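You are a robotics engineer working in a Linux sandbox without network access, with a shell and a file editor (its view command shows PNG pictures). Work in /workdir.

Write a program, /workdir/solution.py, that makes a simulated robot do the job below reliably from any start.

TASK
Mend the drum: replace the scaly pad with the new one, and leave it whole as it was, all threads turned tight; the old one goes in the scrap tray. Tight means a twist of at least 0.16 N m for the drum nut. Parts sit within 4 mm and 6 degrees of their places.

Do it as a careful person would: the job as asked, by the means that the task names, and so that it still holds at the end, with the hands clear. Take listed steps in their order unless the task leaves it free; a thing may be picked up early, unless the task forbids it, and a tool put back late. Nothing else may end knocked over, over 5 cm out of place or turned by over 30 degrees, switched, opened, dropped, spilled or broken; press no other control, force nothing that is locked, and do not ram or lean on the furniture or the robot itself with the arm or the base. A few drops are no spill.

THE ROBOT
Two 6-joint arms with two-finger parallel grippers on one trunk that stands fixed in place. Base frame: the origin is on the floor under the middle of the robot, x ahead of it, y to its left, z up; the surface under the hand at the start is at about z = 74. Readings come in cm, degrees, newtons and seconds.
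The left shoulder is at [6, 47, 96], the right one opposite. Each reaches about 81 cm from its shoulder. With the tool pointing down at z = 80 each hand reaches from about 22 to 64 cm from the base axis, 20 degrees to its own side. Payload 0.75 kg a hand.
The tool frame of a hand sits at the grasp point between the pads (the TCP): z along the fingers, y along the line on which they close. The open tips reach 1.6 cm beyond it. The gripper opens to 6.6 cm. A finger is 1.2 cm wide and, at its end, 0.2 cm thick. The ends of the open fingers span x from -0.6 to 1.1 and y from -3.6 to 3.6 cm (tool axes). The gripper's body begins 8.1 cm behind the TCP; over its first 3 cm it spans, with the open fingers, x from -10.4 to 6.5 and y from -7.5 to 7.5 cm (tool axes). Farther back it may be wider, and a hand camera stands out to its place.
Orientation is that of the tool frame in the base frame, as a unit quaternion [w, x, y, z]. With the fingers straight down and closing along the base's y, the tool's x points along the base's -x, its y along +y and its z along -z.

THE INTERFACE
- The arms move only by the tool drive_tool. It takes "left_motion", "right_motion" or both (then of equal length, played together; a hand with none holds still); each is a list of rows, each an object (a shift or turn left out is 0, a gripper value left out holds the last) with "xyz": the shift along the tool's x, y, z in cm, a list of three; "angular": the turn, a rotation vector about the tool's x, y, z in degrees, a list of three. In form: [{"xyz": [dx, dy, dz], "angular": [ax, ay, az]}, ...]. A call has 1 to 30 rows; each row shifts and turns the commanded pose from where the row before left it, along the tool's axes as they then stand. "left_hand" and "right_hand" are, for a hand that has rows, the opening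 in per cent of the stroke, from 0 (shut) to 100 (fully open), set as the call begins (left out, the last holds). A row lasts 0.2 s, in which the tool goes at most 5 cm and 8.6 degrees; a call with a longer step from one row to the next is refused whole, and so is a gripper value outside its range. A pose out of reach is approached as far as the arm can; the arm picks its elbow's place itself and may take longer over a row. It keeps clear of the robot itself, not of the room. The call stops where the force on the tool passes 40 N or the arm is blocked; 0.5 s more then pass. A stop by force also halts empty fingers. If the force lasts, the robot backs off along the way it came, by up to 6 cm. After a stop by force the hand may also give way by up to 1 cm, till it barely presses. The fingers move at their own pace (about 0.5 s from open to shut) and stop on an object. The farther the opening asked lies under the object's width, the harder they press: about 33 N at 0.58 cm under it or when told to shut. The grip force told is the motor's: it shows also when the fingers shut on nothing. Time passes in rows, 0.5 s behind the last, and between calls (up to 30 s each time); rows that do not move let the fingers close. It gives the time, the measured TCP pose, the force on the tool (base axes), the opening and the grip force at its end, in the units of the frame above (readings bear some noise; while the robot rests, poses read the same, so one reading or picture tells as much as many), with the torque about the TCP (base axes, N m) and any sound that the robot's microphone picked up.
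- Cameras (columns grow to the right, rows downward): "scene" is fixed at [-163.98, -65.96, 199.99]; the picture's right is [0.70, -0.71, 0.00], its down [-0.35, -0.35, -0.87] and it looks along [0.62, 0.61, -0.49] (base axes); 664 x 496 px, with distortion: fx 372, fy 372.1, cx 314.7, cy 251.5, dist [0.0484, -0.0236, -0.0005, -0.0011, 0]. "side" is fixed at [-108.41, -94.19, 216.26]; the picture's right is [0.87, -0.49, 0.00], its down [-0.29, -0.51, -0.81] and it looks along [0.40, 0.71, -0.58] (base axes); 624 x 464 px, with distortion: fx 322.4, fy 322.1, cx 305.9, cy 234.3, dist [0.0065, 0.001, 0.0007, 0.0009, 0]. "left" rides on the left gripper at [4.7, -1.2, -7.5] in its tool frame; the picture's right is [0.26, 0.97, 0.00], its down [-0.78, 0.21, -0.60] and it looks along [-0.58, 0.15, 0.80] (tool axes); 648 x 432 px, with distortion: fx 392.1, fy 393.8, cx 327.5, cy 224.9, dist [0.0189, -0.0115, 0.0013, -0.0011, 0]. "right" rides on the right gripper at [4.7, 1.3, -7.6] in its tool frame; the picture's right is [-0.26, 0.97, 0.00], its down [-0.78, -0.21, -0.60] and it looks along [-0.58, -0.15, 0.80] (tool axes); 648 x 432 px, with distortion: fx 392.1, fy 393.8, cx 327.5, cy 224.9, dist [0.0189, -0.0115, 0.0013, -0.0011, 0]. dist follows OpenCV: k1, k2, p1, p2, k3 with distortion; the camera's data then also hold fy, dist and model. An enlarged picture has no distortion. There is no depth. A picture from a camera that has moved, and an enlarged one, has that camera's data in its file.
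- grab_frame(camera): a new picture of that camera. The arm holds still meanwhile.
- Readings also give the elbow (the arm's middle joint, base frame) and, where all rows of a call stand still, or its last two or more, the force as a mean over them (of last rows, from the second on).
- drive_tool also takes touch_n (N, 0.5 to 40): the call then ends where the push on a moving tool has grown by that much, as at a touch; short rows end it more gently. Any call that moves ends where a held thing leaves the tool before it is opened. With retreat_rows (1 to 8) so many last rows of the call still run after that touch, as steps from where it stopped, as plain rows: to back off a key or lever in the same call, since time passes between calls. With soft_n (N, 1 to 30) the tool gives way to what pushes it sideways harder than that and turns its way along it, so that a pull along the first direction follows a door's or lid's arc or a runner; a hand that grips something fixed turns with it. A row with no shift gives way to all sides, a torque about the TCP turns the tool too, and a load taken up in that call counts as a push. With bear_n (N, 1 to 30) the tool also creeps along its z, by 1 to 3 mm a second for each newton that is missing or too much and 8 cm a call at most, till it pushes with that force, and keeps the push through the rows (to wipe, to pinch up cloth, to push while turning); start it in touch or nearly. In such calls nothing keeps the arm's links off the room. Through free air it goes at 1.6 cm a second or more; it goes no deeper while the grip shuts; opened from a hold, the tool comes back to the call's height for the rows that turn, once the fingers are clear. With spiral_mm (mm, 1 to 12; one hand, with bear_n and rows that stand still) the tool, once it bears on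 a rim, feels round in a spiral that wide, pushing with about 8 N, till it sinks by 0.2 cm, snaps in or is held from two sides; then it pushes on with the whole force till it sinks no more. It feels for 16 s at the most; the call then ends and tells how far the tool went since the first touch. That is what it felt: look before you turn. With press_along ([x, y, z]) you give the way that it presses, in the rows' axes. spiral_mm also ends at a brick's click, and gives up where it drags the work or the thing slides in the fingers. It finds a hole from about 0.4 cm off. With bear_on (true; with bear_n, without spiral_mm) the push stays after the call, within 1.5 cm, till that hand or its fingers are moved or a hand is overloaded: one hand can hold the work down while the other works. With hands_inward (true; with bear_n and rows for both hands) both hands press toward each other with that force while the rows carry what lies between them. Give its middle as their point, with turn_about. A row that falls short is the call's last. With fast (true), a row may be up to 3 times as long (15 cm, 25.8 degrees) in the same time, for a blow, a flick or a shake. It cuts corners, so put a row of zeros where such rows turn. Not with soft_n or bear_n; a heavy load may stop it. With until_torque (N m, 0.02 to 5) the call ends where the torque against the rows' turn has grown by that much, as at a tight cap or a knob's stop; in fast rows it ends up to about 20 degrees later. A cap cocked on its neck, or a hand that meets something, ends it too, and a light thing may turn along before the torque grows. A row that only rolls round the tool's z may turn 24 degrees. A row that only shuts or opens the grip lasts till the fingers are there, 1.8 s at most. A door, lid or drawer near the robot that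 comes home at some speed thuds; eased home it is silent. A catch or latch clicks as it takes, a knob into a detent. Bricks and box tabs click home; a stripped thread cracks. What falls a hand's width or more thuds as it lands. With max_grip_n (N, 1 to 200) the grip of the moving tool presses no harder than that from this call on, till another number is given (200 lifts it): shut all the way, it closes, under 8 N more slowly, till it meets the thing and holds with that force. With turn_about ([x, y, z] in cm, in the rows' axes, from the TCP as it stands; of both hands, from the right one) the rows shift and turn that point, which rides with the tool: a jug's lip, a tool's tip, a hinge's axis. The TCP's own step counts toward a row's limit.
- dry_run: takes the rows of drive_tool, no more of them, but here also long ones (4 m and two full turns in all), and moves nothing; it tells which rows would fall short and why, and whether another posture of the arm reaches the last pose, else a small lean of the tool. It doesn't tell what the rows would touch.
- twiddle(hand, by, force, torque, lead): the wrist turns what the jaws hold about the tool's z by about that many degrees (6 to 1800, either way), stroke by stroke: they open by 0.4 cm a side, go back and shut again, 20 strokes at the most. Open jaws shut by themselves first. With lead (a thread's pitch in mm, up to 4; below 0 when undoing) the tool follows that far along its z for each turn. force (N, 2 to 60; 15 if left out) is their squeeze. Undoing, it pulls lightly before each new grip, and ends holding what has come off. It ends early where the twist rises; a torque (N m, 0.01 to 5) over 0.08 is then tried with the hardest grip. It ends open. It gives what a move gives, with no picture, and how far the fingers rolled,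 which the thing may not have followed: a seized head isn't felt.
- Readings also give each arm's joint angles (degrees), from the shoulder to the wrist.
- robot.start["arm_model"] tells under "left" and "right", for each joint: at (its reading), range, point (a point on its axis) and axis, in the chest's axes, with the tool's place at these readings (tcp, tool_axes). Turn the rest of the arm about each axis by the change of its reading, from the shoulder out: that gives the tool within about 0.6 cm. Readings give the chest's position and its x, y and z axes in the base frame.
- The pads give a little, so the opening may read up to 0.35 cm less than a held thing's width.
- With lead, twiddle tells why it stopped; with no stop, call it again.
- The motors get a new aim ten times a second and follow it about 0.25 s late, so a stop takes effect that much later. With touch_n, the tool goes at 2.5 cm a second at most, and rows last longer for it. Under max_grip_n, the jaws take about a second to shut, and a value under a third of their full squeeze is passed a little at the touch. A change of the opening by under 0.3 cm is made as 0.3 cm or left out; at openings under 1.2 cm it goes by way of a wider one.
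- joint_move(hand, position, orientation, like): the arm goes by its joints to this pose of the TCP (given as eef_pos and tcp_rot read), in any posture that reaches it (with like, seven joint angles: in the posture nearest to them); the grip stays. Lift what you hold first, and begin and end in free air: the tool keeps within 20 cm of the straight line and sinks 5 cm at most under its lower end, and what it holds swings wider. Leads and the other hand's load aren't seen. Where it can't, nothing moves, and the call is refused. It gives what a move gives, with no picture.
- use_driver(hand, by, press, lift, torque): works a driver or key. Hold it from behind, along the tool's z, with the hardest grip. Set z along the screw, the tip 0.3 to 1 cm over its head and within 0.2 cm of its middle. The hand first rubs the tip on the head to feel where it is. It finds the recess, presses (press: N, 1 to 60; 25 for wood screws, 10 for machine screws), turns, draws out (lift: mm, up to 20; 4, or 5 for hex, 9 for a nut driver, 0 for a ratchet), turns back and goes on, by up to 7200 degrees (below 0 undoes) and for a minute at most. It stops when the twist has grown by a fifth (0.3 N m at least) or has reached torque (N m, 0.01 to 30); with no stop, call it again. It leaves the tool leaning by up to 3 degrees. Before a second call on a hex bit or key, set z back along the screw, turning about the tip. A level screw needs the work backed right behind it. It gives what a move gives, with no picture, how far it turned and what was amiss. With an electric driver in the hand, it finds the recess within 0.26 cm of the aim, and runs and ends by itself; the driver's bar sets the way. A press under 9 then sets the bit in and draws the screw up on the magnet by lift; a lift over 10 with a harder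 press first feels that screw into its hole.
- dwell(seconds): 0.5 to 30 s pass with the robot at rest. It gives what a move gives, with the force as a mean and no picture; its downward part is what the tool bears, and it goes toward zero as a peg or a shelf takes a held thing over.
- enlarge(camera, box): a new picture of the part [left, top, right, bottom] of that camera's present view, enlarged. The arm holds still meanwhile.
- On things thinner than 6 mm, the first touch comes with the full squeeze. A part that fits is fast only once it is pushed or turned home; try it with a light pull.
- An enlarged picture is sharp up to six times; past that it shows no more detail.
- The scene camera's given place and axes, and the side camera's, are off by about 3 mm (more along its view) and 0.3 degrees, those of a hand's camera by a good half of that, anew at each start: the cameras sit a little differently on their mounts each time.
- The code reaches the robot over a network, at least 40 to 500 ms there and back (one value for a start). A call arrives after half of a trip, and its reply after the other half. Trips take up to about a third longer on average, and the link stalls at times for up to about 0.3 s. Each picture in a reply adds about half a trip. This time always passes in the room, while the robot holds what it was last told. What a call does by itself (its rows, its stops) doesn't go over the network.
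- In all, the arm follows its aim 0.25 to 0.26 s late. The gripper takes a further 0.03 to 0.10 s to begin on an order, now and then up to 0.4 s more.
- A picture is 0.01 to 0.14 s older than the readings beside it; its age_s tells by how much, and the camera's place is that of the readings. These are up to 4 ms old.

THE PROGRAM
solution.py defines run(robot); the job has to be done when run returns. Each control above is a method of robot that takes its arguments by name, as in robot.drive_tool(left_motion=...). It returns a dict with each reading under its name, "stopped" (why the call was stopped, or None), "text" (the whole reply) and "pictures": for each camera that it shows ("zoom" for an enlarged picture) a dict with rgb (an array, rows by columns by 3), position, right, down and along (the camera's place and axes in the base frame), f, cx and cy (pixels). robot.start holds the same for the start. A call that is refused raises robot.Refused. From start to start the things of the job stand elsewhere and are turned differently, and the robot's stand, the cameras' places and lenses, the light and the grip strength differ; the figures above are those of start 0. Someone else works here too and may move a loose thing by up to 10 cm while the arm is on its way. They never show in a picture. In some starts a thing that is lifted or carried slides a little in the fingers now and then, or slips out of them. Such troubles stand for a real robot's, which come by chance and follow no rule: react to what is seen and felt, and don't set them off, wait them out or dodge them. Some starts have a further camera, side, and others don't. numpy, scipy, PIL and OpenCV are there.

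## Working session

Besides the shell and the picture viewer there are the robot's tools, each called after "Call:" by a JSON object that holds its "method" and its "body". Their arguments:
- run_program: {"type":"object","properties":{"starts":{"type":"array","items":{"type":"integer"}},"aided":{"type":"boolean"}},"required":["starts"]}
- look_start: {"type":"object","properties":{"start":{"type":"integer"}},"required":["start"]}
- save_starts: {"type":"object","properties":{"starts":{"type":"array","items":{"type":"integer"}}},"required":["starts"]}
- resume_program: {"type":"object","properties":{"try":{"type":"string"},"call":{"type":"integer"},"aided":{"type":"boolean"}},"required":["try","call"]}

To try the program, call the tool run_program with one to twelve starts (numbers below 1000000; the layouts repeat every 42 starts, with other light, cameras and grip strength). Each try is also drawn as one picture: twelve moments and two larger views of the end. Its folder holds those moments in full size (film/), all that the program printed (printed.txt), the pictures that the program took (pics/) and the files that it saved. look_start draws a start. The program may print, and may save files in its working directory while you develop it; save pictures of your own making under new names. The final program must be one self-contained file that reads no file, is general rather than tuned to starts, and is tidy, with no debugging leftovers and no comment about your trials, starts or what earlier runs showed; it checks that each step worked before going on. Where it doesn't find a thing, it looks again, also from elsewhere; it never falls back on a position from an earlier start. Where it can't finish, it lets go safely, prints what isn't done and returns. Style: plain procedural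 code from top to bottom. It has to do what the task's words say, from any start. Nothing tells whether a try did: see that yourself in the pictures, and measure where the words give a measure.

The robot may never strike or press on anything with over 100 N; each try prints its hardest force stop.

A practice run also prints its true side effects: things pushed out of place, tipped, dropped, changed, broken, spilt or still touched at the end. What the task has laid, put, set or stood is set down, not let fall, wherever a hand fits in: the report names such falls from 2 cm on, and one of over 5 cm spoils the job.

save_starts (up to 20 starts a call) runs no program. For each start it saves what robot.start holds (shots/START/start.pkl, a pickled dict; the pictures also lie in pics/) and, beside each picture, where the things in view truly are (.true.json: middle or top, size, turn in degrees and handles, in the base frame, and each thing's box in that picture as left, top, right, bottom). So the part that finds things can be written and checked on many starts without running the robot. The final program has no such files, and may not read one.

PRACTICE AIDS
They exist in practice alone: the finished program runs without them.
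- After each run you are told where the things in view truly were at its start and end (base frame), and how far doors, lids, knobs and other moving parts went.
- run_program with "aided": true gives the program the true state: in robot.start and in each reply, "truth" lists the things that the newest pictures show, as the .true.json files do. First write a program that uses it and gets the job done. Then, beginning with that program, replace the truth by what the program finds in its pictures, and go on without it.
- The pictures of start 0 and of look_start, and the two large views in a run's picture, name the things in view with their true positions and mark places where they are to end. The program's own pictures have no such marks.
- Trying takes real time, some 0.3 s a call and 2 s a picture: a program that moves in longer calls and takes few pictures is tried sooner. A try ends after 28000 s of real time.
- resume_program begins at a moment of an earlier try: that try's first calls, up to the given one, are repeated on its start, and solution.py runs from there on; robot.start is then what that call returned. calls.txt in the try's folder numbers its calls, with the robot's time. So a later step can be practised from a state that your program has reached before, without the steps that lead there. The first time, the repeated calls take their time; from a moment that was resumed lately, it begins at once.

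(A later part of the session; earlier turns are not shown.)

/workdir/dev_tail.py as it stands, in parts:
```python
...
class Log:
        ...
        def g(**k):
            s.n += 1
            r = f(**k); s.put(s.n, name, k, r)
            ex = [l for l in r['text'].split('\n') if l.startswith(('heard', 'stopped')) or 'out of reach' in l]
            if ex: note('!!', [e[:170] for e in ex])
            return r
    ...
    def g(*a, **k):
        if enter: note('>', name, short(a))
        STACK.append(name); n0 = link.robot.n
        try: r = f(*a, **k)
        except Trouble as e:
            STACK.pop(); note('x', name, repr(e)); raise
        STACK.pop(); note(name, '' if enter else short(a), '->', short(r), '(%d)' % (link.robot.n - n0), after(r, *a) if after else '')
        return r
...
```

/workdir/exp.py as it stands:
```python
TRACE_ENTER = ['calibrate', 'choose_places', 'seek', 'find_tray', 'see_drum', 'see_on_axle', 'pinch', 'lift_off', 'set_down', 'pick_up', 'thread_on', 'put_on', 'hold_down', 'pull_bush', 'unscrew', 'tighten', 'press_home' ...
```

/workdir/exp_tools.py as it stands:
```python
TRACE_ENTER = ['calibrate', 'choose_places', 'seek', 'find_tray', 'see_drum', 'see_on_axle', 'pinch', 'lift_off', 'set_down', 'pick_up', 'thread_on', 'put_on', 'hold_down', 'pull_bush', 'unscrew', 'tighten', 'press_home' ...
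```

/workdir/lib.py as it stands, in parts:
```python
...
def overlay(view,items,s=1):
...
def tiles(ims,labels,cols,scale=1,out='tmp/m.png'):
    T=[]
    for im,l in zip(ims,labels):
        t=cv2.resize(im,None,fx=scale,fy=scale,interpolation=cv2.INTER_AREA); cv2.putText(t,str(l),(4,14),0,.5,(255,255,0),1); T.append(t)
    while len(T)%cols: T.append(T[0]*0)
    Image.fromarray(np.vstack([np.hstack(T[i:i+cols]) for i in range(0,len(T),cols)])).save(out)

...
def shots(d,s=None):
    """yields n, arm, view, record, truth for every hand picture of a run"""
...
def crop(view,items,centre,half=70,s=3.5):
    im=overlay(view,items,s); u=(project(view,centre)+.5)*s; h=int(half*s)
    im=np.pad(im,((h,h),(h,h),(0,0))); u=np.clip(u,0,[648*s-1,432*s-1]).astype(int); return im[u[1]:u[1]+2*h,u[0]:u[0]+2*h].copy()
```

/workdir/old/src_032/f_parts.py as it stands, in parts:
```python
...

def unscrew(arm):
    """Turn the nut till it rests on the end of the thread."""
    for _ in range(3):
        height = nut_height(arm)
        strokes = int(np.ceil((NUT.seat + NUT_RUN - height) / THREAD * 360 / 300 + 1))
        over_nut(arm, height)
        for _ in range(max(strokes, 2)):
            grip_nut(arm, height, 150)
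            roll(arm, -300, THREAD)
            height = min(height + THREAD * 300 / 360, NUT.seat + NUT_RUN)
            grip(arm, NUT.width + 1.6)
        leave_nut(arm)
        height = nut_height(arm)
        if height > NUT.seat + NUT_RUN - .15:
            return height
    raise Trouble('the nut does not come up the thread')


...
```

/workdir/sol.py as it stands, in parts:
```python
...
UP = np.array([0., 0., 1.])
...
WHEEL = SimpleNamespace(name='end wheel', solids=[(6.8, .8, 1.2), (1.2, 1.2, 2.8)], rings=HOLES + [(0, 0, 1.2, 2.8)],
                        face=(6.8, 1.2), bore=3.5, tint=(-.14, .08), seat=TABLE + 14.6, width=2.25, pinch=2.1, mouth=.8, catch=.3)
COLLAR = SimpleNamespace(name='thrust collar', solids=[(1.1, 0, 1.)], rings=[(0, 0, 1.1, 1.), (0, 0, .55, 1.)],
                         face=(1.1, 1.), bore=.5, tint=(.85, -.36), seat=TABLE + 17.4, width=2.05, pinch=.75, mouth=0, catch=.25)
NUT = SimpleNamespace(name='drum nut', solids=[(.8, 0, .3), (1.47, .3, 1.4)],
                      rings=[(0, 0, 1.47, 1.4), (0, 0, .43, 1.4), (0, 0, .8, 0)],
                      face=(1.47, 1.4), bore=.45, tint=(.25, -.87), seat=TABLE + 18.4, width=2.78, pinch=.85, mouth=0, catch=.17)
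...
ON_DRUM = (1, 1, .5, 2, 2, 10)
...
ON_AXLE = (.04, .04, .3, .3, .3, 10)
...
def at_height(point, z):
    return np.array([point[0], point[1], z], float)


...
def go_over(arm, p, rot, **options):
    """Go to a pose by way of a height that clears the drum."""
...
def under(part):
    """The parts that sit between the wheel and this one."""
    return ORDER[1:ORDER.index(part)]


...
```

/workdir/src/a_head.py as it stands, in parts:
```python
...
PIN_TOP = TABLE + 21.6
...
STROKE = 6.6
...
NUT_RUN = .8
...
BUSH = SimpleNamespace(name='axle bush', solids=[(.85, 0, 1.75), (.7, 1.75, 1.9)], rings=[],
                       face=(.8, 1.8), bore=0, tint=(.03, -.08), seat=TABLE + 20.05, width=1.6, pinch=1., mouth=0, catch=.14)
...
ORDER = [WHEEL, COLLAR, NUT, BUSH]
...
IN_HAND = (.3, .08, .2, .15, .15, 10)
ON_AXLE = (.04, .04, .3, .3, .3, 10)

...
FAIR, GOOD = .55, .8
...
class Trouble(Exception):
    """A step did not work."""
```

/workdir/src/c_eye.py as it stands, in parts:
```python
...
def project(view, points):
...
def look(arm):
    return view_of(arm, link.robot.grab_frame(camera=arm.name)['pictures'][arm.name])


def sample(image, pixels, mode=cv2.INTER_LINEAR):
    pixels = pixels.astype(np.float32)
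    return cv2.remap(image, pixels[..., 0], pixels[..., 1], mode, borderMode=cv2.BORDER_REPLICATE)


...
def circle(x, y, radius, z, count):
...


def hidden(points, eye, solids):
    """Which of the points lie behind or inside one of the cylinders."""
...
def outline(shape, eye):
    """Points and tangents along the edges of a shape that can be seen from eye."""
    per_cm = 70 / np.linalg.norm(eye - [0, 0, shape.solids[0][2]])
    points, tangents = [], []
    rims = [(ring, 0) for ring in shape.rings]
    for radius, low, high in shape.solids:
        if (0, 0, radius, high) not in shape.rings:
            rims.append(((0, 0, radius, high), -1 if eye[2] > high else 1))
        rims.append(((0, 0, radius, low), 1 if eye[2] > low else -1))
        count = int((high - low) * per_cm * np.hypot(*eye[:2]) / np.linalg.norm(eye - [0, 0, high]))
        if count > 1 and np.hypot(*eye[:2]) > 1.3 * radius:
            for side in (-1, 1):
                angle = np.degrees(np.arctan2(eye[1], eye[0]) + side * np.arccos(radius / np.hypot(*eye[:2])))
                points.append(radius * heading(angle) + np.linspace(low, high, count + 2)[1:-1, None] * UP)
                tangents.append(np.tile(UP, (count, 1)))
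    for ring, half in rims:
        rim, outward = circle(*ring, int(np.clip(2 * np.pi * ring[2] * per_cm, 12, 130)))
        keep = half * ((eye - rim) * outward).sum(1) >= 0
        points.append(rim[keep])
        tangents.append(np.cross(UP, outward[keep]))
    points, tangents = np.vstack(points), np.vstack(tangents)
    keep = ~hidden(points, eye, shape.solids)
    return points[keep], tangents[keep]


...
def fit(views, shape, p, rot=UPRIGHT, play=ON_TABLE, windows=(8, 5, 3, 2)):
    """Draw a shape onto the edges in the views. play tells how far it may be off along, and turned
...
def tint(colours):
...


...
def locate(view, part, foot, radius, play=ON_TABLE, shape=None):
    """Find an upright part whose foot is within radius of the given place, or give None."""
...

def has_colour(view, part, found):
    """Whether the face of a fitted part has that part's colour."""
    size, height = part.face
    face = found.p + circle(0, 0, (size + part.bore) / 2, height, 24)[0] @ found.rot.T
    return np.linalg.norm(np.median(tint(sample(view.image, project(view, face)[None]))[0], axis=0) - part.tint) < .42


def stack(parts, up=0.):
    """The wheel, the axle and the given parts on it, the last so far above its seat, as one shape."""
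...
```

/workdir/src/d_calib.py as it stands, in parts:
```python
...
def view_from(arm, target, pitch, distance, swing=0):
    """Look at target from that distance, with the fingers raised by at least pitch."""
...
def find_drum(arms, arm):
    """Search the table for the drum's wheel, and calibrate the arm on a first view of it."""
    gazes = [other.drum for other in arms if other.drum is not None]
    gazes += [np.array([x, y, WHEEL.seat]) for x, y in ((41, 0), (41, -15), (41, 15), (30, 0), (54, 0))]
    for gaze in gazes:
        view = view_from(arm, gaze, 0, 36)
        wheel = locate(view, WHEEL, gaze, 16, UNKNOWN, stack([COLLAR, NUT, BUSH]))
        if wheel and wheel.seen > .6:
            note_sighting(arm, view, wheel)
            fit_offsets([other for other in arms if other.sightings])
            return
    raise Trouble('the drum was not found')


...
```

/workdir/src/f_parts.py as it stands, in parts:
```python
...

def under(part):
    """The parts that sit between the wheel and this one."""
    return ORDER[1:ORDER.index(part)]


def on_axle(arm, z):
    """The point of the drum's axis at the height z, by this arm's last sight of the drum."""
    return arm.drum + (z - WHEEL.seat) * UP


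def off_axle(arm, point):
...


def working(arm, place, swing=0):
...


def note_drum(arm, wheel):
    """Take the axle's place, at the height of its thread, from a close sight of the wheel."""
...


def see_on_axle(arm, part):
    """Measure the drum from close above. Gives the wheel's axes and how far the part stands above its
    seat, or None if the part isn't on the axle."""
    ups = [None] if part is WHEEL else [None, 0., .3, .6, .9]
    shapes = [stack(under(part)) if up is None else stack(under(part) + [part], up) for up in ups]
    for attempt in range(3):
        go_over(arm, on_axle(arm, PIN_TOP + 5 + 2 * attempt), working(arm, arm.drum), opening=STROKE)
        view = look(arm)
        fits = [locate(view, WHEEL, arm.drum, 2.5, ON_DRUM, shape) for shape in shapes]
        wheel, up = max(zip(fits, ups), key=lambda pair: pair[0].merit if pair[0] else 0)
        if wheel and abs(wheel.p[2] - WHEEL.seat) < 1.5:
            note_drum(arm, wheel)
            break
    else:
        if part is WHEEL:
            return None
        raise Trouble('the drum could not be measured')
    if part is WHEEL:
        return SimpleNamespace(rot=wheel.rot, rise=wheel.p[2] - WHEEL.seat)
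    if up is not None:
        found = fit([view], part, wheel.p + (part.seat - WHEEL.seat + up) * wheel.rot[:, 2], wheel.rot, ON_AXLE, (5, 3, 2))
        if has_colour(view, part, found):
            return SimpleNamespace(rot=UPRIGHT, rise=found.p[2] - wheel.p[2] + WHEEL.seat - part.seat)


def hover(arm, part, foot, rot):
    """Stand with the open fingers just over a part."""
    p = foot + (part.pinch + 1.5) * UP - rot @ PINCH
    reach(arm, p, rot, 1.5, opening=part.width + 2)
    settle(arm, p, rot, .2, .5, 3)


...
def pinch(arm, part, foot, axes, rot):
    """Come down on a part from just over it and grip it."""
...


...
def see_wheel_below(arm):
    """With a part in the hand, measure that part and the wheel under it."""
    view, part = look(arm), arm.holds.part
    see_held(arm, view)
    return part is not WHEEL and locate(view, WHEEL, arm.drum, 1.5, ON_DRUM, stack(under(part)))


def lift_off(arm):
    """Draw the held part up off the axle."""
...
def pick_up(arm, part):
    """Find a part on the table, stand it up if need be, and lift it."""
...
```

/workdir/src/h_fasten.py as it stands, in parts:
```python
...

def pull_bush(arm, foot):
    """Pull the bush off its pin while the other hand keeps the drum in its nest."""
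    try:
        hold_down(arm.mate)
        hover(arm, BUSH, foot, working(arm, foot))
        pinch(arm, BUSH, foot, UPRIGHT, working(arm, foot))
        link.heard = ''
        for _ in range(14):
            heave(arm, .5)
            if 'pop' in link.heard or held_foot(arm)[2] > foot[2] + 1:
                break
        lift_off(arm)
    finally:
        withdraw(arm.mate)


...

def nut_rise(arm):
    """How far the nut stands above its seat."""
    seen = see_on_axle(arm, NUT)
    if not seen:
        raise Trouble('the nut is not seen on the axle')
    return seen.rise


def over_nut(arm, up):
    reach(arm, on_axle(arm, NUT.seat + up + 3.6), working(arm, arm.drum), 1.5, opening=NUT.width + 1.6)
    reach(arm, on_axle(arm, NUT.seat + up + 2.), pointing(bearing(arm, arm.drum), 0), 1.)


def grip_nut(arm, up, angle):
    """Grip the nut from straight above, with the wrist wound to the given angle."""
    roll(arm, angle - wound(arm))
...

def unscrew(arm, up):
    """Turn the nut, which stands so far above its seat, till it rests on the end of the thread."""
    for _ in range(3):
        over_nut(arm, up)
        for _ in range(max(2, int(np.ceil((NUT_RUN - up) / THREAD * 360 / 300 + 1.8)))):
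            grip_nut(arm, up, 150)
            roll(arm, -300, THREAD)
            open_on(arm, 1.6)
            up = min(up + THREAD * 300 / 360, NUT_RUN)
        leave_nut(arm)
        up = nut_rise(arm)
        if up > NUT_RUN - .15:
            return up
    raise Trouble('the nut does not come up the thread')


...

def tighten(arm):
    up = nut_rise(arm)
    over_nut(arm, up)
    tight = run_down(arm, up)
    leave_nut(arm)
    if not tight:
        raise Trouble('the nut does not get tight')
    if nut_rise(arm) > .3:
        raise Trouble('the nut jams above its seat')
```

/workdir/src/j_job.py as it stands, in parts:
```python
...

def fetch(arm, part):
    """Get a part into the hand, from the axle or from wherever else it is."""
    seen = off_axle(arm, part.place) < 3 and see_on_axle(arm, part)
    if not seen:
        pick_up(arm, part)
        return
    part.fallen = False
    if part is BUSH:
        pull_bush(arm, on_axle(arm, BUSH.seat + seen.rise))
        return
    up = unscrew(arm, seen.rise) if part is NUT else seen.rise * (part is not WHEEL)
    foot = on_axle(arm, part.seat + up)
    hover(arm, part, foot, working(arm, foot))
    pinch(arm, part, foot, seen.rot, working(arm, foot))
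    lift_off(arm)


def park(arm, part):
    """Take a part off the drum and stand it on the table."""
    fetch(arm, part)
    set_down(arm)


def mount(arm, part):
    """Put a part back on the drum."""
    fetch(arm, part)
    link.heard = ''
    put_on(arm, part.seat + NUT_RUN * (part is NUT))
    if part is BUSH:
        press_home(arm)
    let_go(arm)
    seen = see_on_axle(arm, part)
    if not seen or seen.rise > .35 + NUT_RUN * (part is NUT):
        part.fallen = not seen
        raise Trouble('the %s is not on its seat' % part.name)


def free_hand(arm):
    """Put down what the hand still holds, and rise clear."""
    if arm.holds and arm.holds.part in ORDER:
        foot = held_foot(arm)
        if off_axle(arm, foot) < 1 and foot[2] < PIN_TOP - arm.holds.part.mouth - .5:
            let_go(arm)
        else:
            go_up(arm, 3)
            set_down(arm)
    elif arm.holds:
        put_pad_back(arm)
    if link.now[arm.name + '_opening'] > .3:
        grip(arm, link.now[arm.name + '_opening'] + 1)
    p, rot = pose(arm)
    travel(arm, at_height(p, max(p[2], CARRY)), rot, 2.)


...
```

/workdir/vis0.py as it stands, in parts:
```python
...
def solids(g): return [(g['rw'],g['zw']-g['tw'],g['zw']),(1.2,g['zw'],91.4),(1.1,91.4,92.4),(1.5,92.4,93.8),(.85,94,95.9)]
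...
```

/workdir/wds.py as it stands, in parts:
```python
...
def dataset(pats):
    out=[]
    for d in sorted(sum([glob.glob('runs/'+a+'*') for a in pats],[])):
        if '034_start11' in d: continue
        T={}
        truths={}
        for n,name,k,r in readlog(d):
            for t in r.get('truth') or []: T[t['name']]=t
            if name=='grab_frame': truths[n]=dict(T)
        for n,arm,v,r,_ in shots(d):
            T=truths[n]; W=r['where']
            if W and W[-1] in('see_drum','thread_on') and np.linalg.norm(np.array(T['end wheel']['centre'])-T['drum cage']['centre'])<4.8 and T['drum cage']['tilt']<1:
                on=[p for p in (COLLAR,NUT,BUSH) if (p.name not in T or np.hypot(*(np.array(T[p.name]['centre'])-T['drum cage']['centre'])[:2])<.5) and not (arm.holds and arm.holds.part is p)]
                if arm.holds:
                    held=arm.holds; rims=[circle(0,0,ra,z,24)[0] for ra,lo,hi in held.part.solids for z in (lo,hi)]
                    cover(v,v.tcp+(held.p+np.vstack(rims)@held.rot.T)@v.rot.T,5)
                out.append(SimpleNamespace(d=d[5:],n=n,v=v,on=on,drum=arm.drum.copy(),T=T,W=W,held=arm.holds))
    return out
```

Call:
{"method": "run_program", "body": {"starts": [7,8,10,11,15,16,17,18,19,20,21,22], "aided": true}}

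```text
start 7: the program ran to its end; ended at 960 s after 696 calls; force stops 0; side effects: none; picture: runs/035_start7/film.png
truly, at the start (base frame, cm): new pad middle [35.6, 22.2, 81.2], turned 77.0 degrees; end wheel middle [41.5, 4.0, 90.0], turned -90.0 degrees; thrust collar middle [41.5, 4.0, 91.9], turned -90.0 degrees; drum nut middle [41.5, 4.0, 93.1], turned -90.0 degrees; axle bush middle [41.5, 4.0, 95.0], turned -90.0 degrees; scaly pad middle [41.5, 4.0, 83.4], turned -90.0 degrees; scrap top [41.0, -22.5, 75.6], turned -90.0 degrees; drum cage middle [41.5, 4.0, 85.5], turned -90.0 degrees; drum kit board middle [37.0, 4.0, 75.5], turned -90.0 degrees; scrap tray middle [41.0, -22.5, 76.9], turned -90.0 degrees
truly, at the end (base frame, cm): new pad middle [41.6, 3.9, 83.4], turned 76.0 degrees; end wheel middle [41.5, 4.0, 90.0], turned -88.0 degrees; thrust collar middle [41.5, 4.0, 91.9], turned -74.0 degrees; drum nut middle [41.5, 4.0, 93.1], turned 18.0 degrees; axle bush middle [41.5, 4.0, 95.0], turned -92.0 degrees; scaly pad middle [41.2, -22.4, 81.6], turned -94.0 degrees; scrap top [41.0, -22.5, 75.6], turned -90.0 degrees; scrap tray middle [41.0, -22.5, 76.9], turned -90.0 degrees; drum cage middle [41.5, 4.0, 85.5], turned -92.0 degrees
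calls 696 clock 960.0 cpu 28

start 8: the program ran to its end; ended at 1118 s after 712 calls; force stops 0; side effects: none; picture: runs/035_start8/film.png
truly, at the start (base frame, cm): new pad middle [47.4, 37.5, 81.2], turned -123.0 degrees; end wheel middle [41.5, 4.0, 90.0], turned -90.0 degrees; scaly pad middle [41.5, 4.0, 83.4], turned -90.0 degrees; scrap top [41.0, -22.5, 75.6], turned -90.0 degrees; drum cage middle [41.5, 4.0, 85.5], turned -90.0 degrees; scrap tray middle [41.0, -22.5, 76.9], turned -90.0 degrees; drum kit board middle [37.0, 4.0, 75.5], turned -90.0 degrees
truly, at the end (base frame, cm): new pad middle [41.5, 3.9, 83.4], turned -129.0 degrees; end wheel middle [41.5, 4.0, 90.0], turned -80.0 degrees; thrust collar middle [41.5, 4.0, 91.9], turned -89.0 degrees; drum nut middle [41.5, 4.0, 93.1], turned -143.0 degrees; axle bush middle [41.5, 4.0, 95.0], turned -92.0 degrees; scaly pad middle [41.3, -22.4, 81.6], turned -91.0 degrees; scrap top [41.0, -22.5, 75.6], turned -90.0 degrees; scrap tray middle [41.0, -22.5, 76.9], turned -90.0 degrees; drum cage middle [41.5, 4.0, 85.5], turned -92.0 degrees
Mishap: the drum nut slipped out of the fingers
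calls 712 clock 1117.8 cpu 34

start 10: the program ran to its end; ended at 1001 s after 716 calls; force stops 0; side effects: none; picture: runs/035_start10/film.png
truly, at the start (base frame, cm): new pad middle [38.6, 21.9, 81.2], turned 40.0 degrees; end wheel middle [41.5, 4.0, 90.0], turned -90.0 degrees; scaly pad middle [41.5, 4.0, 83.4], turned -90.0 degrees; scrap top [41.0, -22.5, 75.6], turned -90.0 degrees; drum cage middle [41.5, 4.0, 85.5], turned -90.0 degrees; drum kit board middle [37.0, 4.0, 75.5], turned -90.0 degrees; scrap tray middle [41.0, -22.5, 76.9], turned -90.0 degrees
truly, at the end (base frame, cm): new pad middle [41.5, 3.9, 83.4], turned 39.0 degrees; end wheel middle [41.5, 4.0, 90.0], turned -87.0 degrees; thrust collar middle [41.5, 4.0, 91.9], turned -87.0 degrees; drum nut middle [41.5, 4.0, 93.1], turned 54.0 degrees; axle bush middle [41.5, 4.0, 95.0], turned -96.0 degrees; scaly pad middle [41.5, -22.7, 81.6], turned -89.0 degrees; scrap top [41.0, -22.5, 75.6], turned -90.0 degrees; scrap tray middle [41.0, -22.5, 76.9], turned -90.0 degrees; drum leaflet middle [65.5, -29.4, 87.3], turned -87.0 degrees; drum cage middle [41.5, 4.0, 85.5], turned -92.0 degrees
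Mishap: the nut jams above its seat
calls 716 clock 1000.9 cpu 32

start 11: the program ran to its end; ended at 741 s after 555 calls; force stops 0; side effects: none; picture: runs/035_start11/film.png
truly, at the start (base frame, cm): new pad middle [38.8, 20.0, 81.2], turned -168.0 degrees; end wheel middle [36.5, -1.0, 90.0], turned -90.0 degrees; thrust collar middle [36.5, -1.0, 91.9], turned -90.0 degrees; drum nut middle [36.5, -1.0, 93.1], turned -90.0 degrees; axle bush middle [36.5, -1.0, 95.0], turned -90.0 degrees; scaly pad middle [36.5, -1.0, 83.4], turned -90.0 degrees; scrap top [36.0, -27.5, 75.6], turned -90.0 degrees; drum cage middle [36.5, -1.0, 85.5], turned -90.0 degrees; scrap tray middle [36.0, -27.5, 76.9], turned -90.0 degrees; drum kit board middle [32.0, -1.0, 75.5], turned -90.0 degrees; drum leaflet middle [65.3, -27.1, 87.3], turned -84.0 degrees
truly, at the end (base frame, cm): new pad middle [36.6, -0.9, 83.4], turned -171.0 degrees; end wheel middle [36.7, -0.8, 90.0], turned -98.0 degrees; thrust collar middle [36.6, -0.8, 91.9], turned -101.0 degrees; drum nut middle [35.9, -59.5, 74.7], turned 158.0 degrees; axle bush middle [35.9, -52.9, 74.9], turned -156.0 degrees; scaly pad middle [35.6, -27.1, 81.6], turned -86.0 degrees; scrap top [36.2, -27.3, 75.6], turned -90.0 degrees; drum cage middle [36.6, -0.9, 85.5], turned -90.0 degrees; drum kit board middle [32.2, -0.8, 75.5], turned -90.0 degrees; scrap tray middle [36.2, -27.3, 76.9], turned -90.0 degrees; drum leaflet middle [65.3, -27.1, 87.3], turned -84.0 degrees
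Mishap: the drum nut slipped out of the fingers
Mishap: the thrust collar is not on its seat
Mishap: the thrust collar is not on its seat
Mishap: the right arm could not get to [ 42.   3. 102.]
Mishap: the thrust collar is not on its seat
Not done: the thrust collar is not on its seat
calls 555 clock 741.3 cpu 28

start 15: the program ran to its end; ended at 1117 s after 682 calls; force stops 0; side effects: none; picture: runs/035_start15/film.png
truly, at the start (base frame, cm): new pad middle [36.2, 29.2, 81.2], turned -141.0 degrees; end wheel middle [36.5, -6.0, 90.0], turned -90.0 degrees; thrust collar middle [36.5, -6.0, 91.9], turned -90.0 degrees; drum nut middle [36.5, -6.0, 93.1], turned -90.0 degrees; axle bush middle [36.5, -6.0, 95.0], turned -90.0 degrees; scaly pad middle [36.5, -6.0, 83.4], turned -90.0 degrees; scrap top [36.0, -32.5, 75.6], turned -90.0 degrees; drum cage middle [36.5, -6.0, 85.5], turned -90.0 degrees; drum kit board middle [32.0, -6.0, 75.5], turned -90.0 degrees; scrap tray middle [36.0, -32.5, 76.9], turned -90.0 degrees
truly, at the end (base frame, cm): new pad middle [36.4, -5.9, 83.4], turned -142.0 degrees; end wheel middle [36.5, -6.0, 90.0], turned -92.0 degrees; drum nut middle [36.5, -6.0, 93.1], turned 23.0 degrees; scaly pad middle [36.2, -32.2, 81.6], turned -89.0 degrees; scrap top [36.0, -32.5, 75.6], turned -90.0 degrees; scrap tray middle [36.0, -32.5, 76.9], turned -90.0 degrees; drum leaflet middle [62.3, -35.5, 87.3], turned -84.0 degrees; drum cage middle [36.5, -6.0, 85.5], turned -92.0 degrees
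Mishap: the thrust collar is not on its seat
calls 682 clock 1116.6 cpu 29

start 16: the program ran to its end; ended at 923 s after 697 calls; force stops 0; side effects: none; picture: runs/035_start16/film.png
truly, at the start (base frame, cm): new pad middle [39.0, 17.4, 81.2], turned -60.0 degrees; end wheel middle [36.5, -1.0, 90.0], turned -90.0 degrees; scaly pad middle [36.5, -1.0, 83.4], turned -90.0 degrees; scrap top [36.0, -27.5, 75.6], turned -90.0 degrees; drum cage middle [36.5, -1.0, 85.5], turned -90.0 degrees; drum kit board middle [32.0, -1.0, 75.5], turned -90.0 degrees; scrap tray middle [36.0, -27.5, 76.9], turned -90.0 degrees
truly, at the end (base frame, cm): new pad middle [36.5, -1.0, 83.4], turned -61.0 degrees; end wheel middle [36.6, -1.0, 90.0], turned -90.0 degrees; scaly pad middle [35.9, -27.7, 81.6], turned -88.0 degrees; scrap top [36.0, -27.5, 75.6], turned -90.0 degrees; scrap tray middle [36.0, -27.5, 76.9], turned -90.0 degrees; drum leaflet middle [66.1, -28.1, 87.3], turned -93.0 degrees
calls 697 clock 923.2 cpu 27

start 17: the program ran to its end; ended at 1118 s after 687 calls; force stops 0; side effects: none; picture: runs/035_start17/film.png
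truly, at the start (base frame, cm): new pad middle [43.5, 27.9, 81.2], turned -29.0 degrees; end wheel middle [41.5, -6.0, 90.0], turned -90.0 degrees; thrust collar middle [41.5, -6.0, 91.9], turned -90.0 degrees; drum nut middle [41.5, -6.0, 93.1], turned -90.0 degrees; axle bush middle [41.5, -6.0, 95.0], turned -90.0 degrees; scaly pad middle [41.5, -6.0, 83.4], turned -90.0 degrees; scrap top [41.0, -32.5, 75.6], turned -90.0 degrees; drum cage middle [41.5, -6.0, 85.5], turned -90.0 degrees; drum kit board middle [37.0, -6.0, 75.5], turned -90.0 degrees; scrap tray middle [41.0, -32.5, 76.9], turned -90.0 degrees
truly, at the end (base frame, cm): new pad middle [41.5, -6.1, 83.4], turned -30.0 degrees; end wheel middle [41.5, -6.0, 90.0], turned -91.0 degrees; drum nut middle [41.5, -6.0, 93.1], turned 151.0 degrees; scaly pad middle [40.9, -32.9, 81.6], turned -86.0 degrees; scrap top [41.0, -32.5, 75.6], turned -90.0 degrees; scrap tray middle [41.0, -32.5, 76.9], turned -90.0 degrees; drum cage middle [41.5, -6.0, 85.5], turned -92.0 degrees
calls 687 clock 1117.7 cpu 27

start 18: the program ran to its end; ended at 997 s after 707 calls; force stops 0; side effects: none; picture: runs/035_start18/film.png
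truly, at the start (base frame, cm): new pad middle [42.1, 20.1, 81.2], turned -167.0 degrees; end wheel middle [41.5, 4.0, 90.0], turned -90.0 degrees; thrust collar middle [41.5, 4.0, 91.9], turned -90.0 degrees; drum nut middle [41.5, 4.0, 93.1], turned -90.0 degrees; axle bush middle [41.5, 4.0, 95.0], turned -90.0 degrees; scaly pad middle [41.5, 4.0, 83.4], turned -90.0 degrees; scrap top [41.0, -22.5, 75.6], turned -90.0 degrees; drum cage middle [41.5, 4.0, 85.5], turned -90.0 degrees; drum kit board middle [37.0, 4.0, 75.5], turned -90.0 degrees; scrap tray middle [41.0, -22.5, 76.9], turned -90.0 degrees
truly, at the end (base frame, cm): new pad middle [41.6, 3.8, 83.4], turned -168.0 degrees; end wheel middle [41.7, 3.8, 90.0], turned -89.0 degrees; drum nut middle [41.6, 3.9, 93.1], turned -73.0 degrees; axle bush middle [41.6, 3.9, 95.0], turned -93.0 degrees; scaly pad middle [41.1, -22.6, 81.6], turned -89.0 degrees; scrap top [41.1, -22.6, 75.6], turned -90.0 degrees; scrap tray middle [41.1, -22.6, 76.9], turned -90.0 degrees; drum cage middle [41.6, 3.9, 85.5], turned -93.0 degrees
Mishap: the drum nut slipped out of the fingers
Mishap: the nut jams above its seat
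calls 707 clock 996.9 cpu 32

start 19: the program ran to its end; ended at 947 s after 734 calls; force stops 0; side effects: none; picture: runs/035_start19/film.png
truly, at the start (base frame, cm): new pad middle [36.6, 24.3, 81.2], turned 63.0 degrees; end wheel middle [41.5, 4.0, 90.0], turned -90.0 degrees; thrust collar middle [41.5, 4.0, 91.9], turned -90.0 degrees; drum nut middle [41.5, 4.0, 93.1], turned -90.0 degrees; axle bush middle [41.5, 4.0, 95.0], turned -90.0 degrees; scaly pad middle [41.5, 4.0, 83.4], turned -90.0 degrees; scrap top [41.0, -22.5, 75.6], turned -90.0 degrees; drum cage middle [41.5, 4.0, 85.5], turned -90.0 degrees; drum kit board middle [37.0, 4.0, 75.5], turned -90.0 degrees; scrap tray middle [41.0, -22.5, 76.9], turned -90.0 degrees
truly, at the end (base frame, cm): new pad middle [41.6, 3.9, 83.4], turned 59.0 degrees; end wheel middle [41.6, 4.0, 90.0], turned -87.0 degrees; thrust collar middle [41.6, 4.0, 91.9], turned -91.0 degrees; drum nut middle [41.5, 4.0, 93.1], turned 96.0 degrees; axle bush middle [41.5, 4.0, 95.0], turned -91.0 degrees; scaly pad middle [41.6, -22.6, 81.6], turned -87.0 degrees; scrap top [41.0, -22.5, 75.6], turned -90.0 degrees; scrap tray middle [41.0, -22.5, 76.9], turned -90.0 degrees; drum cage middle [41.5, 4.0, 85.5], turned -93.0 degrees
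Mishap: the scaly pad could not be gripped
calls 734 clock 947.1 cpu 31

start 20: the program ran to its end; ended at 864 s after 651 calls; force stops 0; side effects: none; picture: runs/035_start20/film.png
truly, at the start (base frame, cm): new pad middle [50.2, 13.1, 81.2], turned -76.0 degrees; end wheel middle [41.5, -6.0, 90.0], turned -90.0 degrees; thrust collar middle [41.5, -6.0, 91.9], turned -90.0 degrees; drum nut middle [41.5, -6.0, 93.1], turned -90.0 degrees; axle bush middle [41.5, -6.0, 95.0], turned -90.0 degrees; scaly pad middle [41.5, -6.0, 83.4], turned -90.0 degrees; scrap top [41.0, -32.5, 75.6], turned -90.0 degrees; drum cage middle [41.5, -6.0, 85.5], turned -90.0 degrees; scrap tray middle [41.0, -32.5, 76.9], turned -90.0 degrees; drum kit board middle [37.0, -6.0, 75.5], turned -90.0 degrees
truly, at the end (base frame, cm): new pad middle [41.5, -6.0, 83.4], turned -81.0 degrees; end wheel middle [41.5, -6.1, 90.0], turned -92.0 degrees; scaly pad middle [41.0, -32.9, 81.6], turned -89.0 degrees; scrap top [41.0, -32.5, 75.6], turned -90.0 degrees; scrap tray middle [41.0, -32.5, 76.9], turned -90.0 degrees; drum cage middle [41.5, -6.0, 85.5], turned -93.0 degrees
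calls 651 clock 863.5 cpu 26

start 21: the program ran to its end; ended at 735 s after 508 calls; force stops 1, the hardest at 40 N; side effects: none; picture: runs/035_start21/film.png
truly, at the start (base frame, cm): new pad middle [41.4, 22.7, 81.2], turned 39.0 degrees; end wheel middle [36.5, 4.0, 90.0], turned -90.0 degrees; drum nut middle [36.5, 4.0, 93.1], turned -90.0 degrees; scaly pad middle [36.5, 4.0, 83.4], turned -90.0 degrees; scrap top [36.0, -22.5, 75.6], turned -90.0 degrees; drum cage middle [36.5, 4.0, 85.5], turned -90.0 degrees; drum kit board middle [32.0, 4.0, 75.5], turned -90.0 degrees; scrap tray middle [36.0, -22.5, 76.9], turned -90.0 degrees
truly, at the end (base frame, cm): new pad middle [36.7, 3.9, 83.4], turned 42.0 degrees; end wheel middle [36.6, 3.9, 90.0], turned -86.0 degrees; thrust collar middle [36.5, 4.0, 91.9], turned -75.0 degrees; scaly pad middle [35.8, -22.4, 81.6], turned -87.0 degrees; scrap top [36.0, -22.5, 75.6], turned -90.0 degrees; drum cage middle [36.5, 4.0, 85.5], turned -90.0 degrees; drum kit board middle [32.0, 4.0, 75.5], turned -90.0 degrees; scrap tray middle [36.0, -22.5, 76.9], turned -90.0 degrees; drum leaflet middle [66.4, -25.4, 87.3], turned -108.0 degrees
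Mishap: the thrust collar slipped out of the fingers
Mishap: the thrust collar is not on its seat
Mishap: the fingers did not close on the thrust collar as they should
Mishap: the thrust collar is not on its seat
Mishap: the left arm could not get to [41.  1. 81.]
Not done: the left arm could not get to [41.  1. 81.]
calls 508 clock 734.5 cpu 26

start 22: the program ran to its end; ended at 1085 s after 708 calls; force stops 0; side effects: none; picture: runs/035_start22/film.png
truly, at the start (base frame, cm): new pad middle [40.6, 25.6, 81.2], turned -96.0 degrees; end wheel middle [36.5, -6.0, 90.0], turned -90.0 degrees; thrust collar middle [36.5, -6.0, 91.9], turned -90.0 degrees; drum nut middle [36.5, -6.0, 93.1], turned -90.0 degrees; axle bush middle [36.5, -6.0, 95.0], turned -90.0 degrees; scaly pad middle [36.5, -6.0, 83.4], turned -90.0 degrees; scrap top [36.0, -32.5, 75.6], turned -90.0 degrees; drum cage middle [36.5, -6.0, 85.5], turned -90.0 degrees; drum kit board middle [32.0, -6.0, 75.5], turned -90.0 degrees; scrap tray middle [36.0, -32.5, 76.9], turned -90.0 degrees
truly, at the end (base frame, cm): new pad middle [36.5, -6.1, 83.4], turned -99.0 degrees; end wheel middle [36.5, -6.0, 90.0], turned -91.0 degrees; drum nut middle [36.5, -6.0, 93.1], turned 79.0 degrees; scaly pad middle [35.8, -33.3, 81.6], turned -81.0 degrees; scrap top [36.0, -32.5, 75.6], turned -90.0 degrees; scrap tray middle [36.0, -32.5, 76.9], turned -90.0 degrees; drum leaflet middle [61.8, -39.2, 87.3], turned -96.0 degrees; drum cage middle [36.5, -6.0, 85.5], turned -93.0 degrees
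Mishap: the thrust collar is not on its seat
Mishap: the right arm could not get to [ 42.  -3. 102.]
calls 708 clock 1084.7 cpu 33
```

```bash
cd /workdir; cat > t1.py <<'E'
from wds import *
import sys
ims=[];lab=[]
for d in sorted(glob.glob('runs/035*')):
    bad=[int(l.split()[0]) for l in open(d+'/notes.txt') if (' x mount' in l and 'not on its seat' in l) or (' x tighten' in l and 'jams' in l)]
    if not bad: continue
    for n,arm,v,r,T in shots(d):
        if n in bad[:2]:
            part=NUT if 'tighten' in r['where'] else COLLAR
            ups=[None,0,.3,.6,.9]; sh=[stack(under(part)) if up is None else stack(under(part)+[part],up) for up in ups]
            R=[locate(v,WHEEL,arm.drum,2.5,ON_DRUM,s) for s in sh]; m=[int(f.merit) if f else 0 for f in R]; b=int(np.argmax(m)); w=R[b]
            f=fit([v],part,w.p+(part.seat-WHEEL.seat+(ups[b] or 0))*w.rot[:,2],w.rot,ON_AXLE,(5,3,2))
            face=f.p+circle(0,0,(part.face[0]+part.bore)/2,part.face[1],24)[0]
            print(d[5:],n,part.name,m,'rise %.2f'%(f.p[2]-w.p[2]+WHEEL.seat-part.seat),np.median(tint(sample(v.image,project(v,face)[None]))[0],axis=0),T.get(part.name,{}).get('centre'))
            ims.append(crop(v,[(sh[b],w)],w.p+3*UP,75,2.5)); lab.append('%s %d'%(d[9:],n))
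tiles(ims,lab,4)
E
python3 t1.py
```

```text
035_start10 638 drum nut [92, 93, 81, 92, 97] rise 0.88 [ 0.21 -0.78] [41.5, 4.0, 93.1]
035_start11 450 thrust collar [115, 124, 104, 128, 101] rise 0.65 [ 0.92 -0.44] [36.6, -0.9, 91.9]
035_start11 498 thrust collar [128, 114, 112, 119, 109] rise -0.01 [ 0.94 -0.44] [36.6, -0.9, 91.9]
035_start15 416 thrust collar [143, 139, 126, 133, 124] rise 0.01 [ 0.85 -0.33] [36.4, -6.1, 91.9]
035_start18 585 drum nut [80, 0, 49, 71, 86] rise 0.95 [ 0.17 -0.69] [41.6, 3.9, 93.1]
035_start21 435 thrust collar [123, 111, 116, 131, 107] rise 0.63 [ 0.73 -0.29] [36.4, 4.1, 91.9]
035_start21 499 thrust collar [113, 96, 101, 112, 97] rise -0.03 [ 0.76 -0.31] [36.4, 4.1, 91.9]
035_start22 409 thrust collar [116, 99, 102, 103, 104] rise 0.14 [ 0.87 -0.31] [36.5, -6.0, 91.9]
```

View /workdir/tmp/m.png

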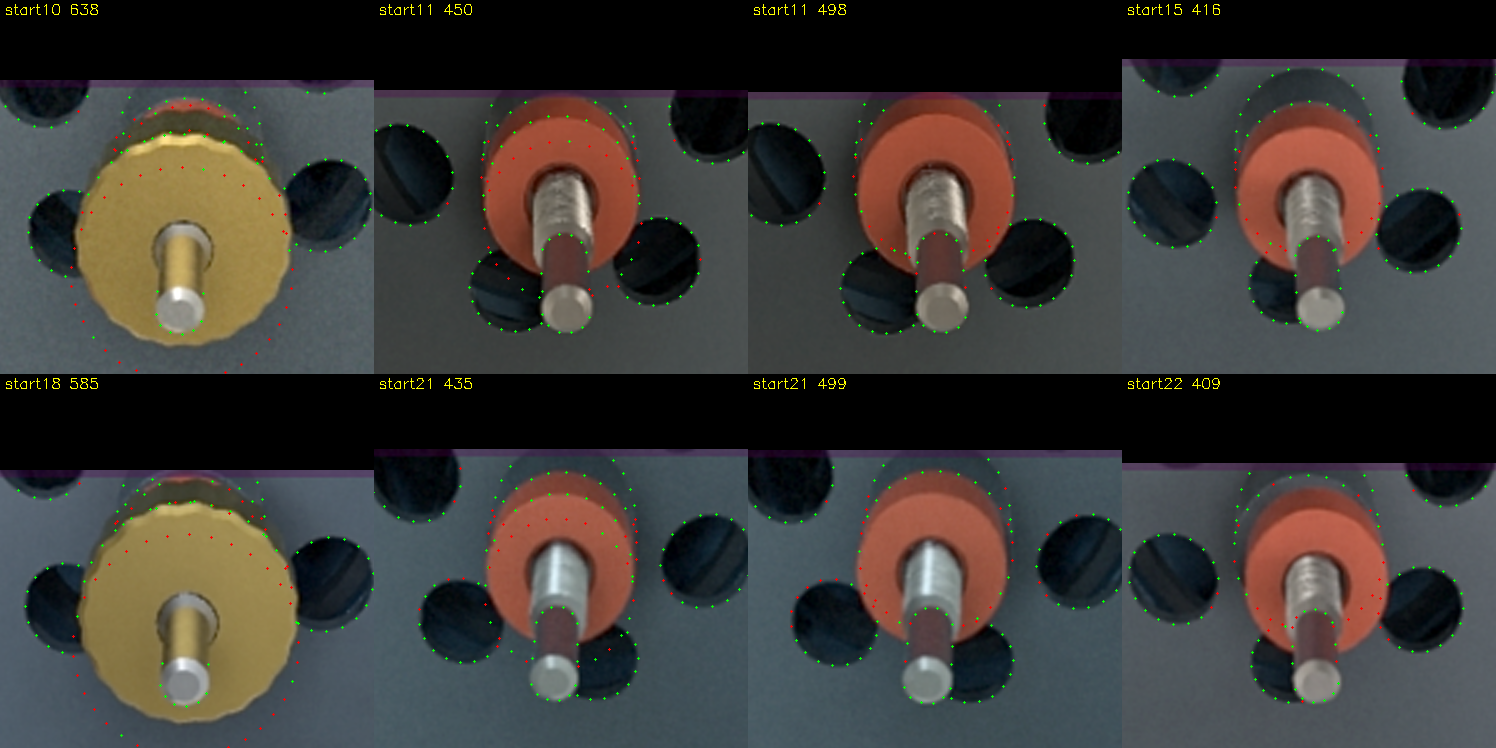

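```bash
cd /workdir; cat > ed.py <<'E'
def sub(f,a,b,cnt=1):
    f='/workdir/src/'+f; s=open(f).read(); assert a in s,(f,a); open(f,'w').write(s.replace(a,b,cnt))
def between(f,a,b,new):
    f='/workdir/src/'+f; s=open(f).read(); i=s.index(a); j=s.index(b,i) if b else len(s); open(f,'w').write(s[:i]+new+s[j:])
E
python3 - <<'E'
from ed import *
between('c_eye.py','def has_colour',None,'''def has_colour(view, part, foot):
    """Whether the face of a part that stands at foot shows that part's colour."""
    size, height = part.face
    face = foot + circle(0, 0, (size + part.bore) / 2, height, 24)[0]
    return np.linalg.norm(np.median(tint(sample(view.image, project(view, face)[None]))[0], axis=0) - part.tint) < .42


def stack(seated, loose):
    """The wheel, the axle and the seated parts as one shape. Loose parts only hide what lies behind them."""
    shape = SimpleNamespace(solids=list(WHEEL.solids), rings=list(WHEEL.rings), screens=[])
    for part in seated:
        rise = part.seat - WHEEL.seat
        shape.solids += [(radius, low + rise, high + rise) for radius, low, high in part.solids]
        shape.rings += [(x, y, radius, z + rise) for x, y, radius, z in part.rings[:1]]
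    for part in loose:
        rise = part.seat - WHEEL.seat
        shape.screens.append((part.face[0] + .2, rise, rise + part.face[1] + (NUT_RUN if part is NUT else .2)))
    if BUSH not in seated:
        shape.solids.append((.3, PIN_TOP - 1.6 - WHEEL.seat, PIN_TOP - .1 - WHEEL.seat))
    return shape
''')
sub('c_eye.py',"keep = ~hidden(points, eye, shape.solids)","keep = ~hidden(points, eye, shape.solids + getattr(shape, 'screens', []))")
sub('d_calib.py',"stack([COLLAR, NUT, BUSH])","stack(ORDER[1:], [])",2)
between('f_parts.py','def see_on_axle','def hover','''def see_on_axle(arm, part):
    """Measure the drum from close above. Gives the wheel if the part is on the axle, else None."""
    shape = stack([], ORDER[1:ORDER.index(part) + 1])
    for attempt in range(3):
        go_over(arm, on_axle(arm, PIN_TOP + 5 + 3 * attempt), working(arm, arm.drum), opening=STROKE)
        view = look(arm)
        wheel = locate(view, WHEEL, arm.drum, 2.5, ON_DRUM, shape)
        if wheel and abs(wheel.p[2] - WHEEL.seat) < 1:
            note_drum(arm, wheel)
            foot = on_axle(arm, part.seat + NUT_RUN / 2 * (part is NUT))
            return wheel if part is WHEEL or has_colour(view, part, foot) else None
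    if part is not WHEEL:
        raise Trouble('the drum could not be measured')


''')
sub('f_parts.py',"stack(under(part)))","stack([], ORDER[1:ORDER.index(part)]))")
between('f_parts.py','def under(','def on_axle','')
between('h_fasten.py','def nut_rise','def over_nut','''def nut_rise(arm):
    """How far the nut stands above its seat, seen at a slant."""
    for swing in (0, 20, -20):
        view = view_from(arm, on_axle(arm, NUT.seat + 1), 15, 17, swing)
        wheel = locate(view, WHEEL, arm.drum, 2, ON_DRUM, stack([], [COLLAR, NUT]))
        if wheel:
            seat = wheel.p + (NUT.seat - WHEEL.seat) * wheel.rot[:, 2]
            fits = [fit([view], NUT, seat + up * UP, wheel.rot, ON_AXLE, (5, 3, 2)) for up in np.arange(0, 1, .2)]
            nut = max(fits, key=lambda found: found.merit)
            if nut.support > FAIR and has_colour(view, NUT, nut.p):
                return nut.p[2] - seat[2]
    raise Trouble('the nut is not seen on the axle')


''')
sub('h_fasten.py','''def unscrew(arm, up):
    """Turn the nut, which stands so far above its seat, till it rests on the end of the thread."""
''','''def unscrew(arm):
    """Turn the nut till it rests on the end of the thread."""
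    up = nut_rise(arm)
''')
sub('h_fasten.py','''        if up > NUT_RUN - .15:
            return up''','''        if up > NUT_RUN - .2:
            return''')
sub('h_fasten.py','''def pull_bush(arm, foot):
    """Pull the bush off its pin while the other hand keeps the drum in its nest."""
''','''def pull_bush(arm):
    """Pull the bush off its pin while the other hand keeps the drum in its nest."""
    foot = on_axle(arm, BUSH.seat)
''')
sub('h_fasten.py','''def tighten(arm):
''','''def tighten(arm):
    if not see_on_axle(arm, NUT):
        raise Trouble('the nut is not on the axle')
''')
between('j_job.py','def fetch','def park','''def fetch(arm, part):
    """Get a part into the hand, from the axle or from wherever else it is."""
    wheel = off_axle(arm, part.place) < 4 and see_on_axle(arm, part)
    if not wheel:
        pick_up(arm, part)
        return
    part.fallen = False
    if part is BUSH:
        pull_bush(arm)
        return
    if part is NUT:
        unscrew(arm)
    foot = on_axle(arm, part.seat + NUT_RUN * (part is NUT))
    hover(arm, part, foot, working(arm, foot))
    pinch(arm, part, foot, wheel.rot, working(arm, foot))
    lift_off(arm)


''')
between('j_job.py','    seen = see_on_axle(arm, part)\n    if not seen or','def free_hand','''    if not see_on_axle(arm, part):
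        part.fallen = True
        raise Trouble('the %s is not on its seat' % part.name)


''')
E
sed -i 's/ON_AXLE = (.04, .04, .3, .3, .3, 10)/ON_AXLE = (.05, .08, .3, .3, .3, 10)/' src/a_head.py; sed -i "s/'see_drum', /'nut_rise', /" exp_tools.py exp.py; ./mk.sh
sed -i "s/W\[-1\] in('see_drum','thread_on')/W[-1] in('see_drum','thread_on','see_on_axle','see_wheel_below','lift_off')/" wds.py
cat > t1.py <<'E'
from wds import *
S=dataset(['034','035']); g={}; wrong=0
for s in S:
    k=len(s.on); v=s.v
    parts=[None] if s.held else [ORDER[k]]+([ORDER[k+1]] if k<3 else [])
    for part in parts:
        if part is WHEEL and k==0 or part is None: sh=stack([],s.on)
        else: sh=stack([],ORDER[1:ORDER.index(part)+1])
        f=locate(v,WHEEL,s.drum,2.5,ON_DRUM,sh)
        if not f: print('none',s.d,s.n,k,bool(s.held)); continue
        top=f.p+5.5*(f.rot[:,2]-UP)
        if part is parts[0]: g.setdefault(s.d,[]).append(np.r_[top[:2]-s.T['drum cage']['centre'][:2],f.p[2],f.support,np.degrees(np.hypot(*f.rot[:2,2]))])
        if part not in(None,WHEEL):
            h=has_colour(v,part,at_height(top,part.seat+.4*(part is NUT)+top[2]-WHEEL.seat))
            if h!=(part in s.on): print('colour',s.d,s.n,part.name,h)
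for k,x in g.items():
    x=np.array(x); print(k,len(x),'sd',x[:,:3].std(0),'max',abs(x[:,:3]-np.median(x[:,:3],0)).max(0),'sup min %.2f tilt max %.1f'%(x[:,3].min(),x[:,4].max()))
E
python3 t1.py
```

```text
colour 034_start10 107 axle bush True
colour 034_start10 206 axle bush True
none 034_start10 464 0 False
colour 034_start10 517 thrust collar False
colour 034_start10 731 axle bush True
colour 034_start12 73 axle bush True
none 034_start12 388 0 True
colour 034_start12 610 axle bush True
colour 034_start13 92 axle bush True
colour 034_start13 628 axle bush True
colour 034_start14 85 axle bush True
colour 034_start14 600 axle bush True
colour 034_start7 92 axle bush True
colour 034_start7 634 axle bush True
colour 034_start8 95 axle bush True
colour 034_start8 473 axle bush True
colour 034_start8 479 axle bush True
colour 034_start8 509 axle bush True
colour 034_start8 560 axle bush True
colour 034_start8 691 axle bush True
colour 035_start10 90 axle bush True
none 035_start10 201 0 True
colour 035_start10 506 axle bush True
colour 035_start10 638 axle bush True
colour 035_start10 642 axle bush True
colour 035_start10 657 axle bush True
colour 035_start11 84 axle bush True
colour 035_start15 87 axle bush True
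colour 035_start15 620 axle bush True
colour 035_start16 89 axle bush True
colour 035_start16 640 axle bush True
colour 035_start17 86 axle bush True
colour 035_start17 626 axle bush True
colour 035_start18 89 axle bush True
none 035_start18 422 0 True
colour 035_start18 487 axle bush True
colour 035_start18 585 axle bush True
colour 035_start18 589 axle bush True
colour 035_start18 652 axle bush True
colour 035_start19 87 axle bush True
colour 035_start19 676 axle bush True
colour 035_start20 85 axle bush True
colour 035_start20 601 axle bush True
colour 035_start21 89 axle bush True
colour 035_start22 82 axle bush True
colour 035_start22 635 axle bush True
colour 035_start7 89 axle bush True
colour 035_start7 499 axle bush True
colour 035_start7 633 axle bush True
colour 035_start8 90 axle bush True
colour 035_start8 649 axle bush True
034_start10 33 sd [0.17 0.14 0.05] max [0.69 0.5  0.17] sup min 0.59 tilt max 4.3
034_start12 26 sd [0.23 0.15 0.04] max [0.56 0.46 0.09] sup min 0.60 tilt max 4.6
034_start13 19 sd [0.14 0.1  0.03] max [0.59 0.43 0.1 ] sup min 0.64 tilt max 4.8
034_start14 25 sd [0.11 0.12 0.05] max [0.42 0.39 0.17] sup min 0.78 tilt max 3.3
034_start7 29 sd [0.14 0.11 0.02] max [0.56 0.5  0.06] sup min 0.61 tilt max 4.6
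034_start8 34 sd [0.29 0.2  0.04] max [0.76 0.57 0.14] sup min 0.60 tilt max 5.0
035_start10 19 sd [0.15 0.18 0.05] max [0.51 0.56 0.1 ] sup min 0.62 tilt max 3.8
035_start11 21 sd [0.14 0.18 0.04] max [0.39 0.48 0.11] sup min 0.62 tilt max 3.9
035_start15 22 sd [0.06 0.06 0.03] max [0.26 0.16 0.1 ] sup min 0.82 tilt max 1.8
035_start16 18 sd [0.07 0.07 0.02] max [0.21 0.24 0.03] sup min 0.55 tilt max 2.8
035_start17 17 sd [0.18 0.16 0.05] max [0.58 0.5  0.16] sup min 0.59 tilt max 5.0
035_start18 20 sd [0.17 0.15 0.04] max [0.55 0.58 0.1 ] sup min 0.64 tilt max 5.1
035_start19 18 sd [0.07 0.03 0.02] max [0.25 0.08 0.04] sup min 0.70 tilt max 1.5
035_start20 18 sd [0.1  0.05 0.03] max [0.42 0.15 0.06] sup min 0.74 tilt max 2.1
035_start21 18 sd [0.03 0.05 0.03] max [0.07 0.13 0.07] sup min 0.88 tilt max 0.5
035_start22 23 sd [0.06 0.09 0.07] max [0.25 0.37 0.25] sup min 0.82 tilt max 2.6
035_start7 17 sd [0.19 0.2  0.03] max [0.53 0.6  0.08] sup min 0.56 tilt max 5.8
035_start8 19 sd [0.2  0.15 0.03] max [0.52 0.38 0.07] sup min 0.56 tilt max 4.3
```

```bash
cd /workdir; cat > t1.py <<'E'
from wds import *
S=dataset(['034','035']); ims=[];lab=[]; seen=set()
for s in S:
    k=len(s.on); v=s.v; sh=stack([],s.on)
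    f=locate(v,WHEEL,s.drum,2.5,ON_DRUM,sh)
    t=np.degrees(np.hypot(*f.rot[:2,2])) if f else 9
    if t>2 and (s.d,k) not in seen and len(ims)<12:
        seen.add((s.d,k)); ims.append(overlay(v,[(sh,f)],1)[:260,60:560]); lab.append('%s %d k%d t%.1f'%(s.d,s.n,k,t))
tiles(ims,lab,3,1)
E
python3 t1.py
```

```text
(no output)
```

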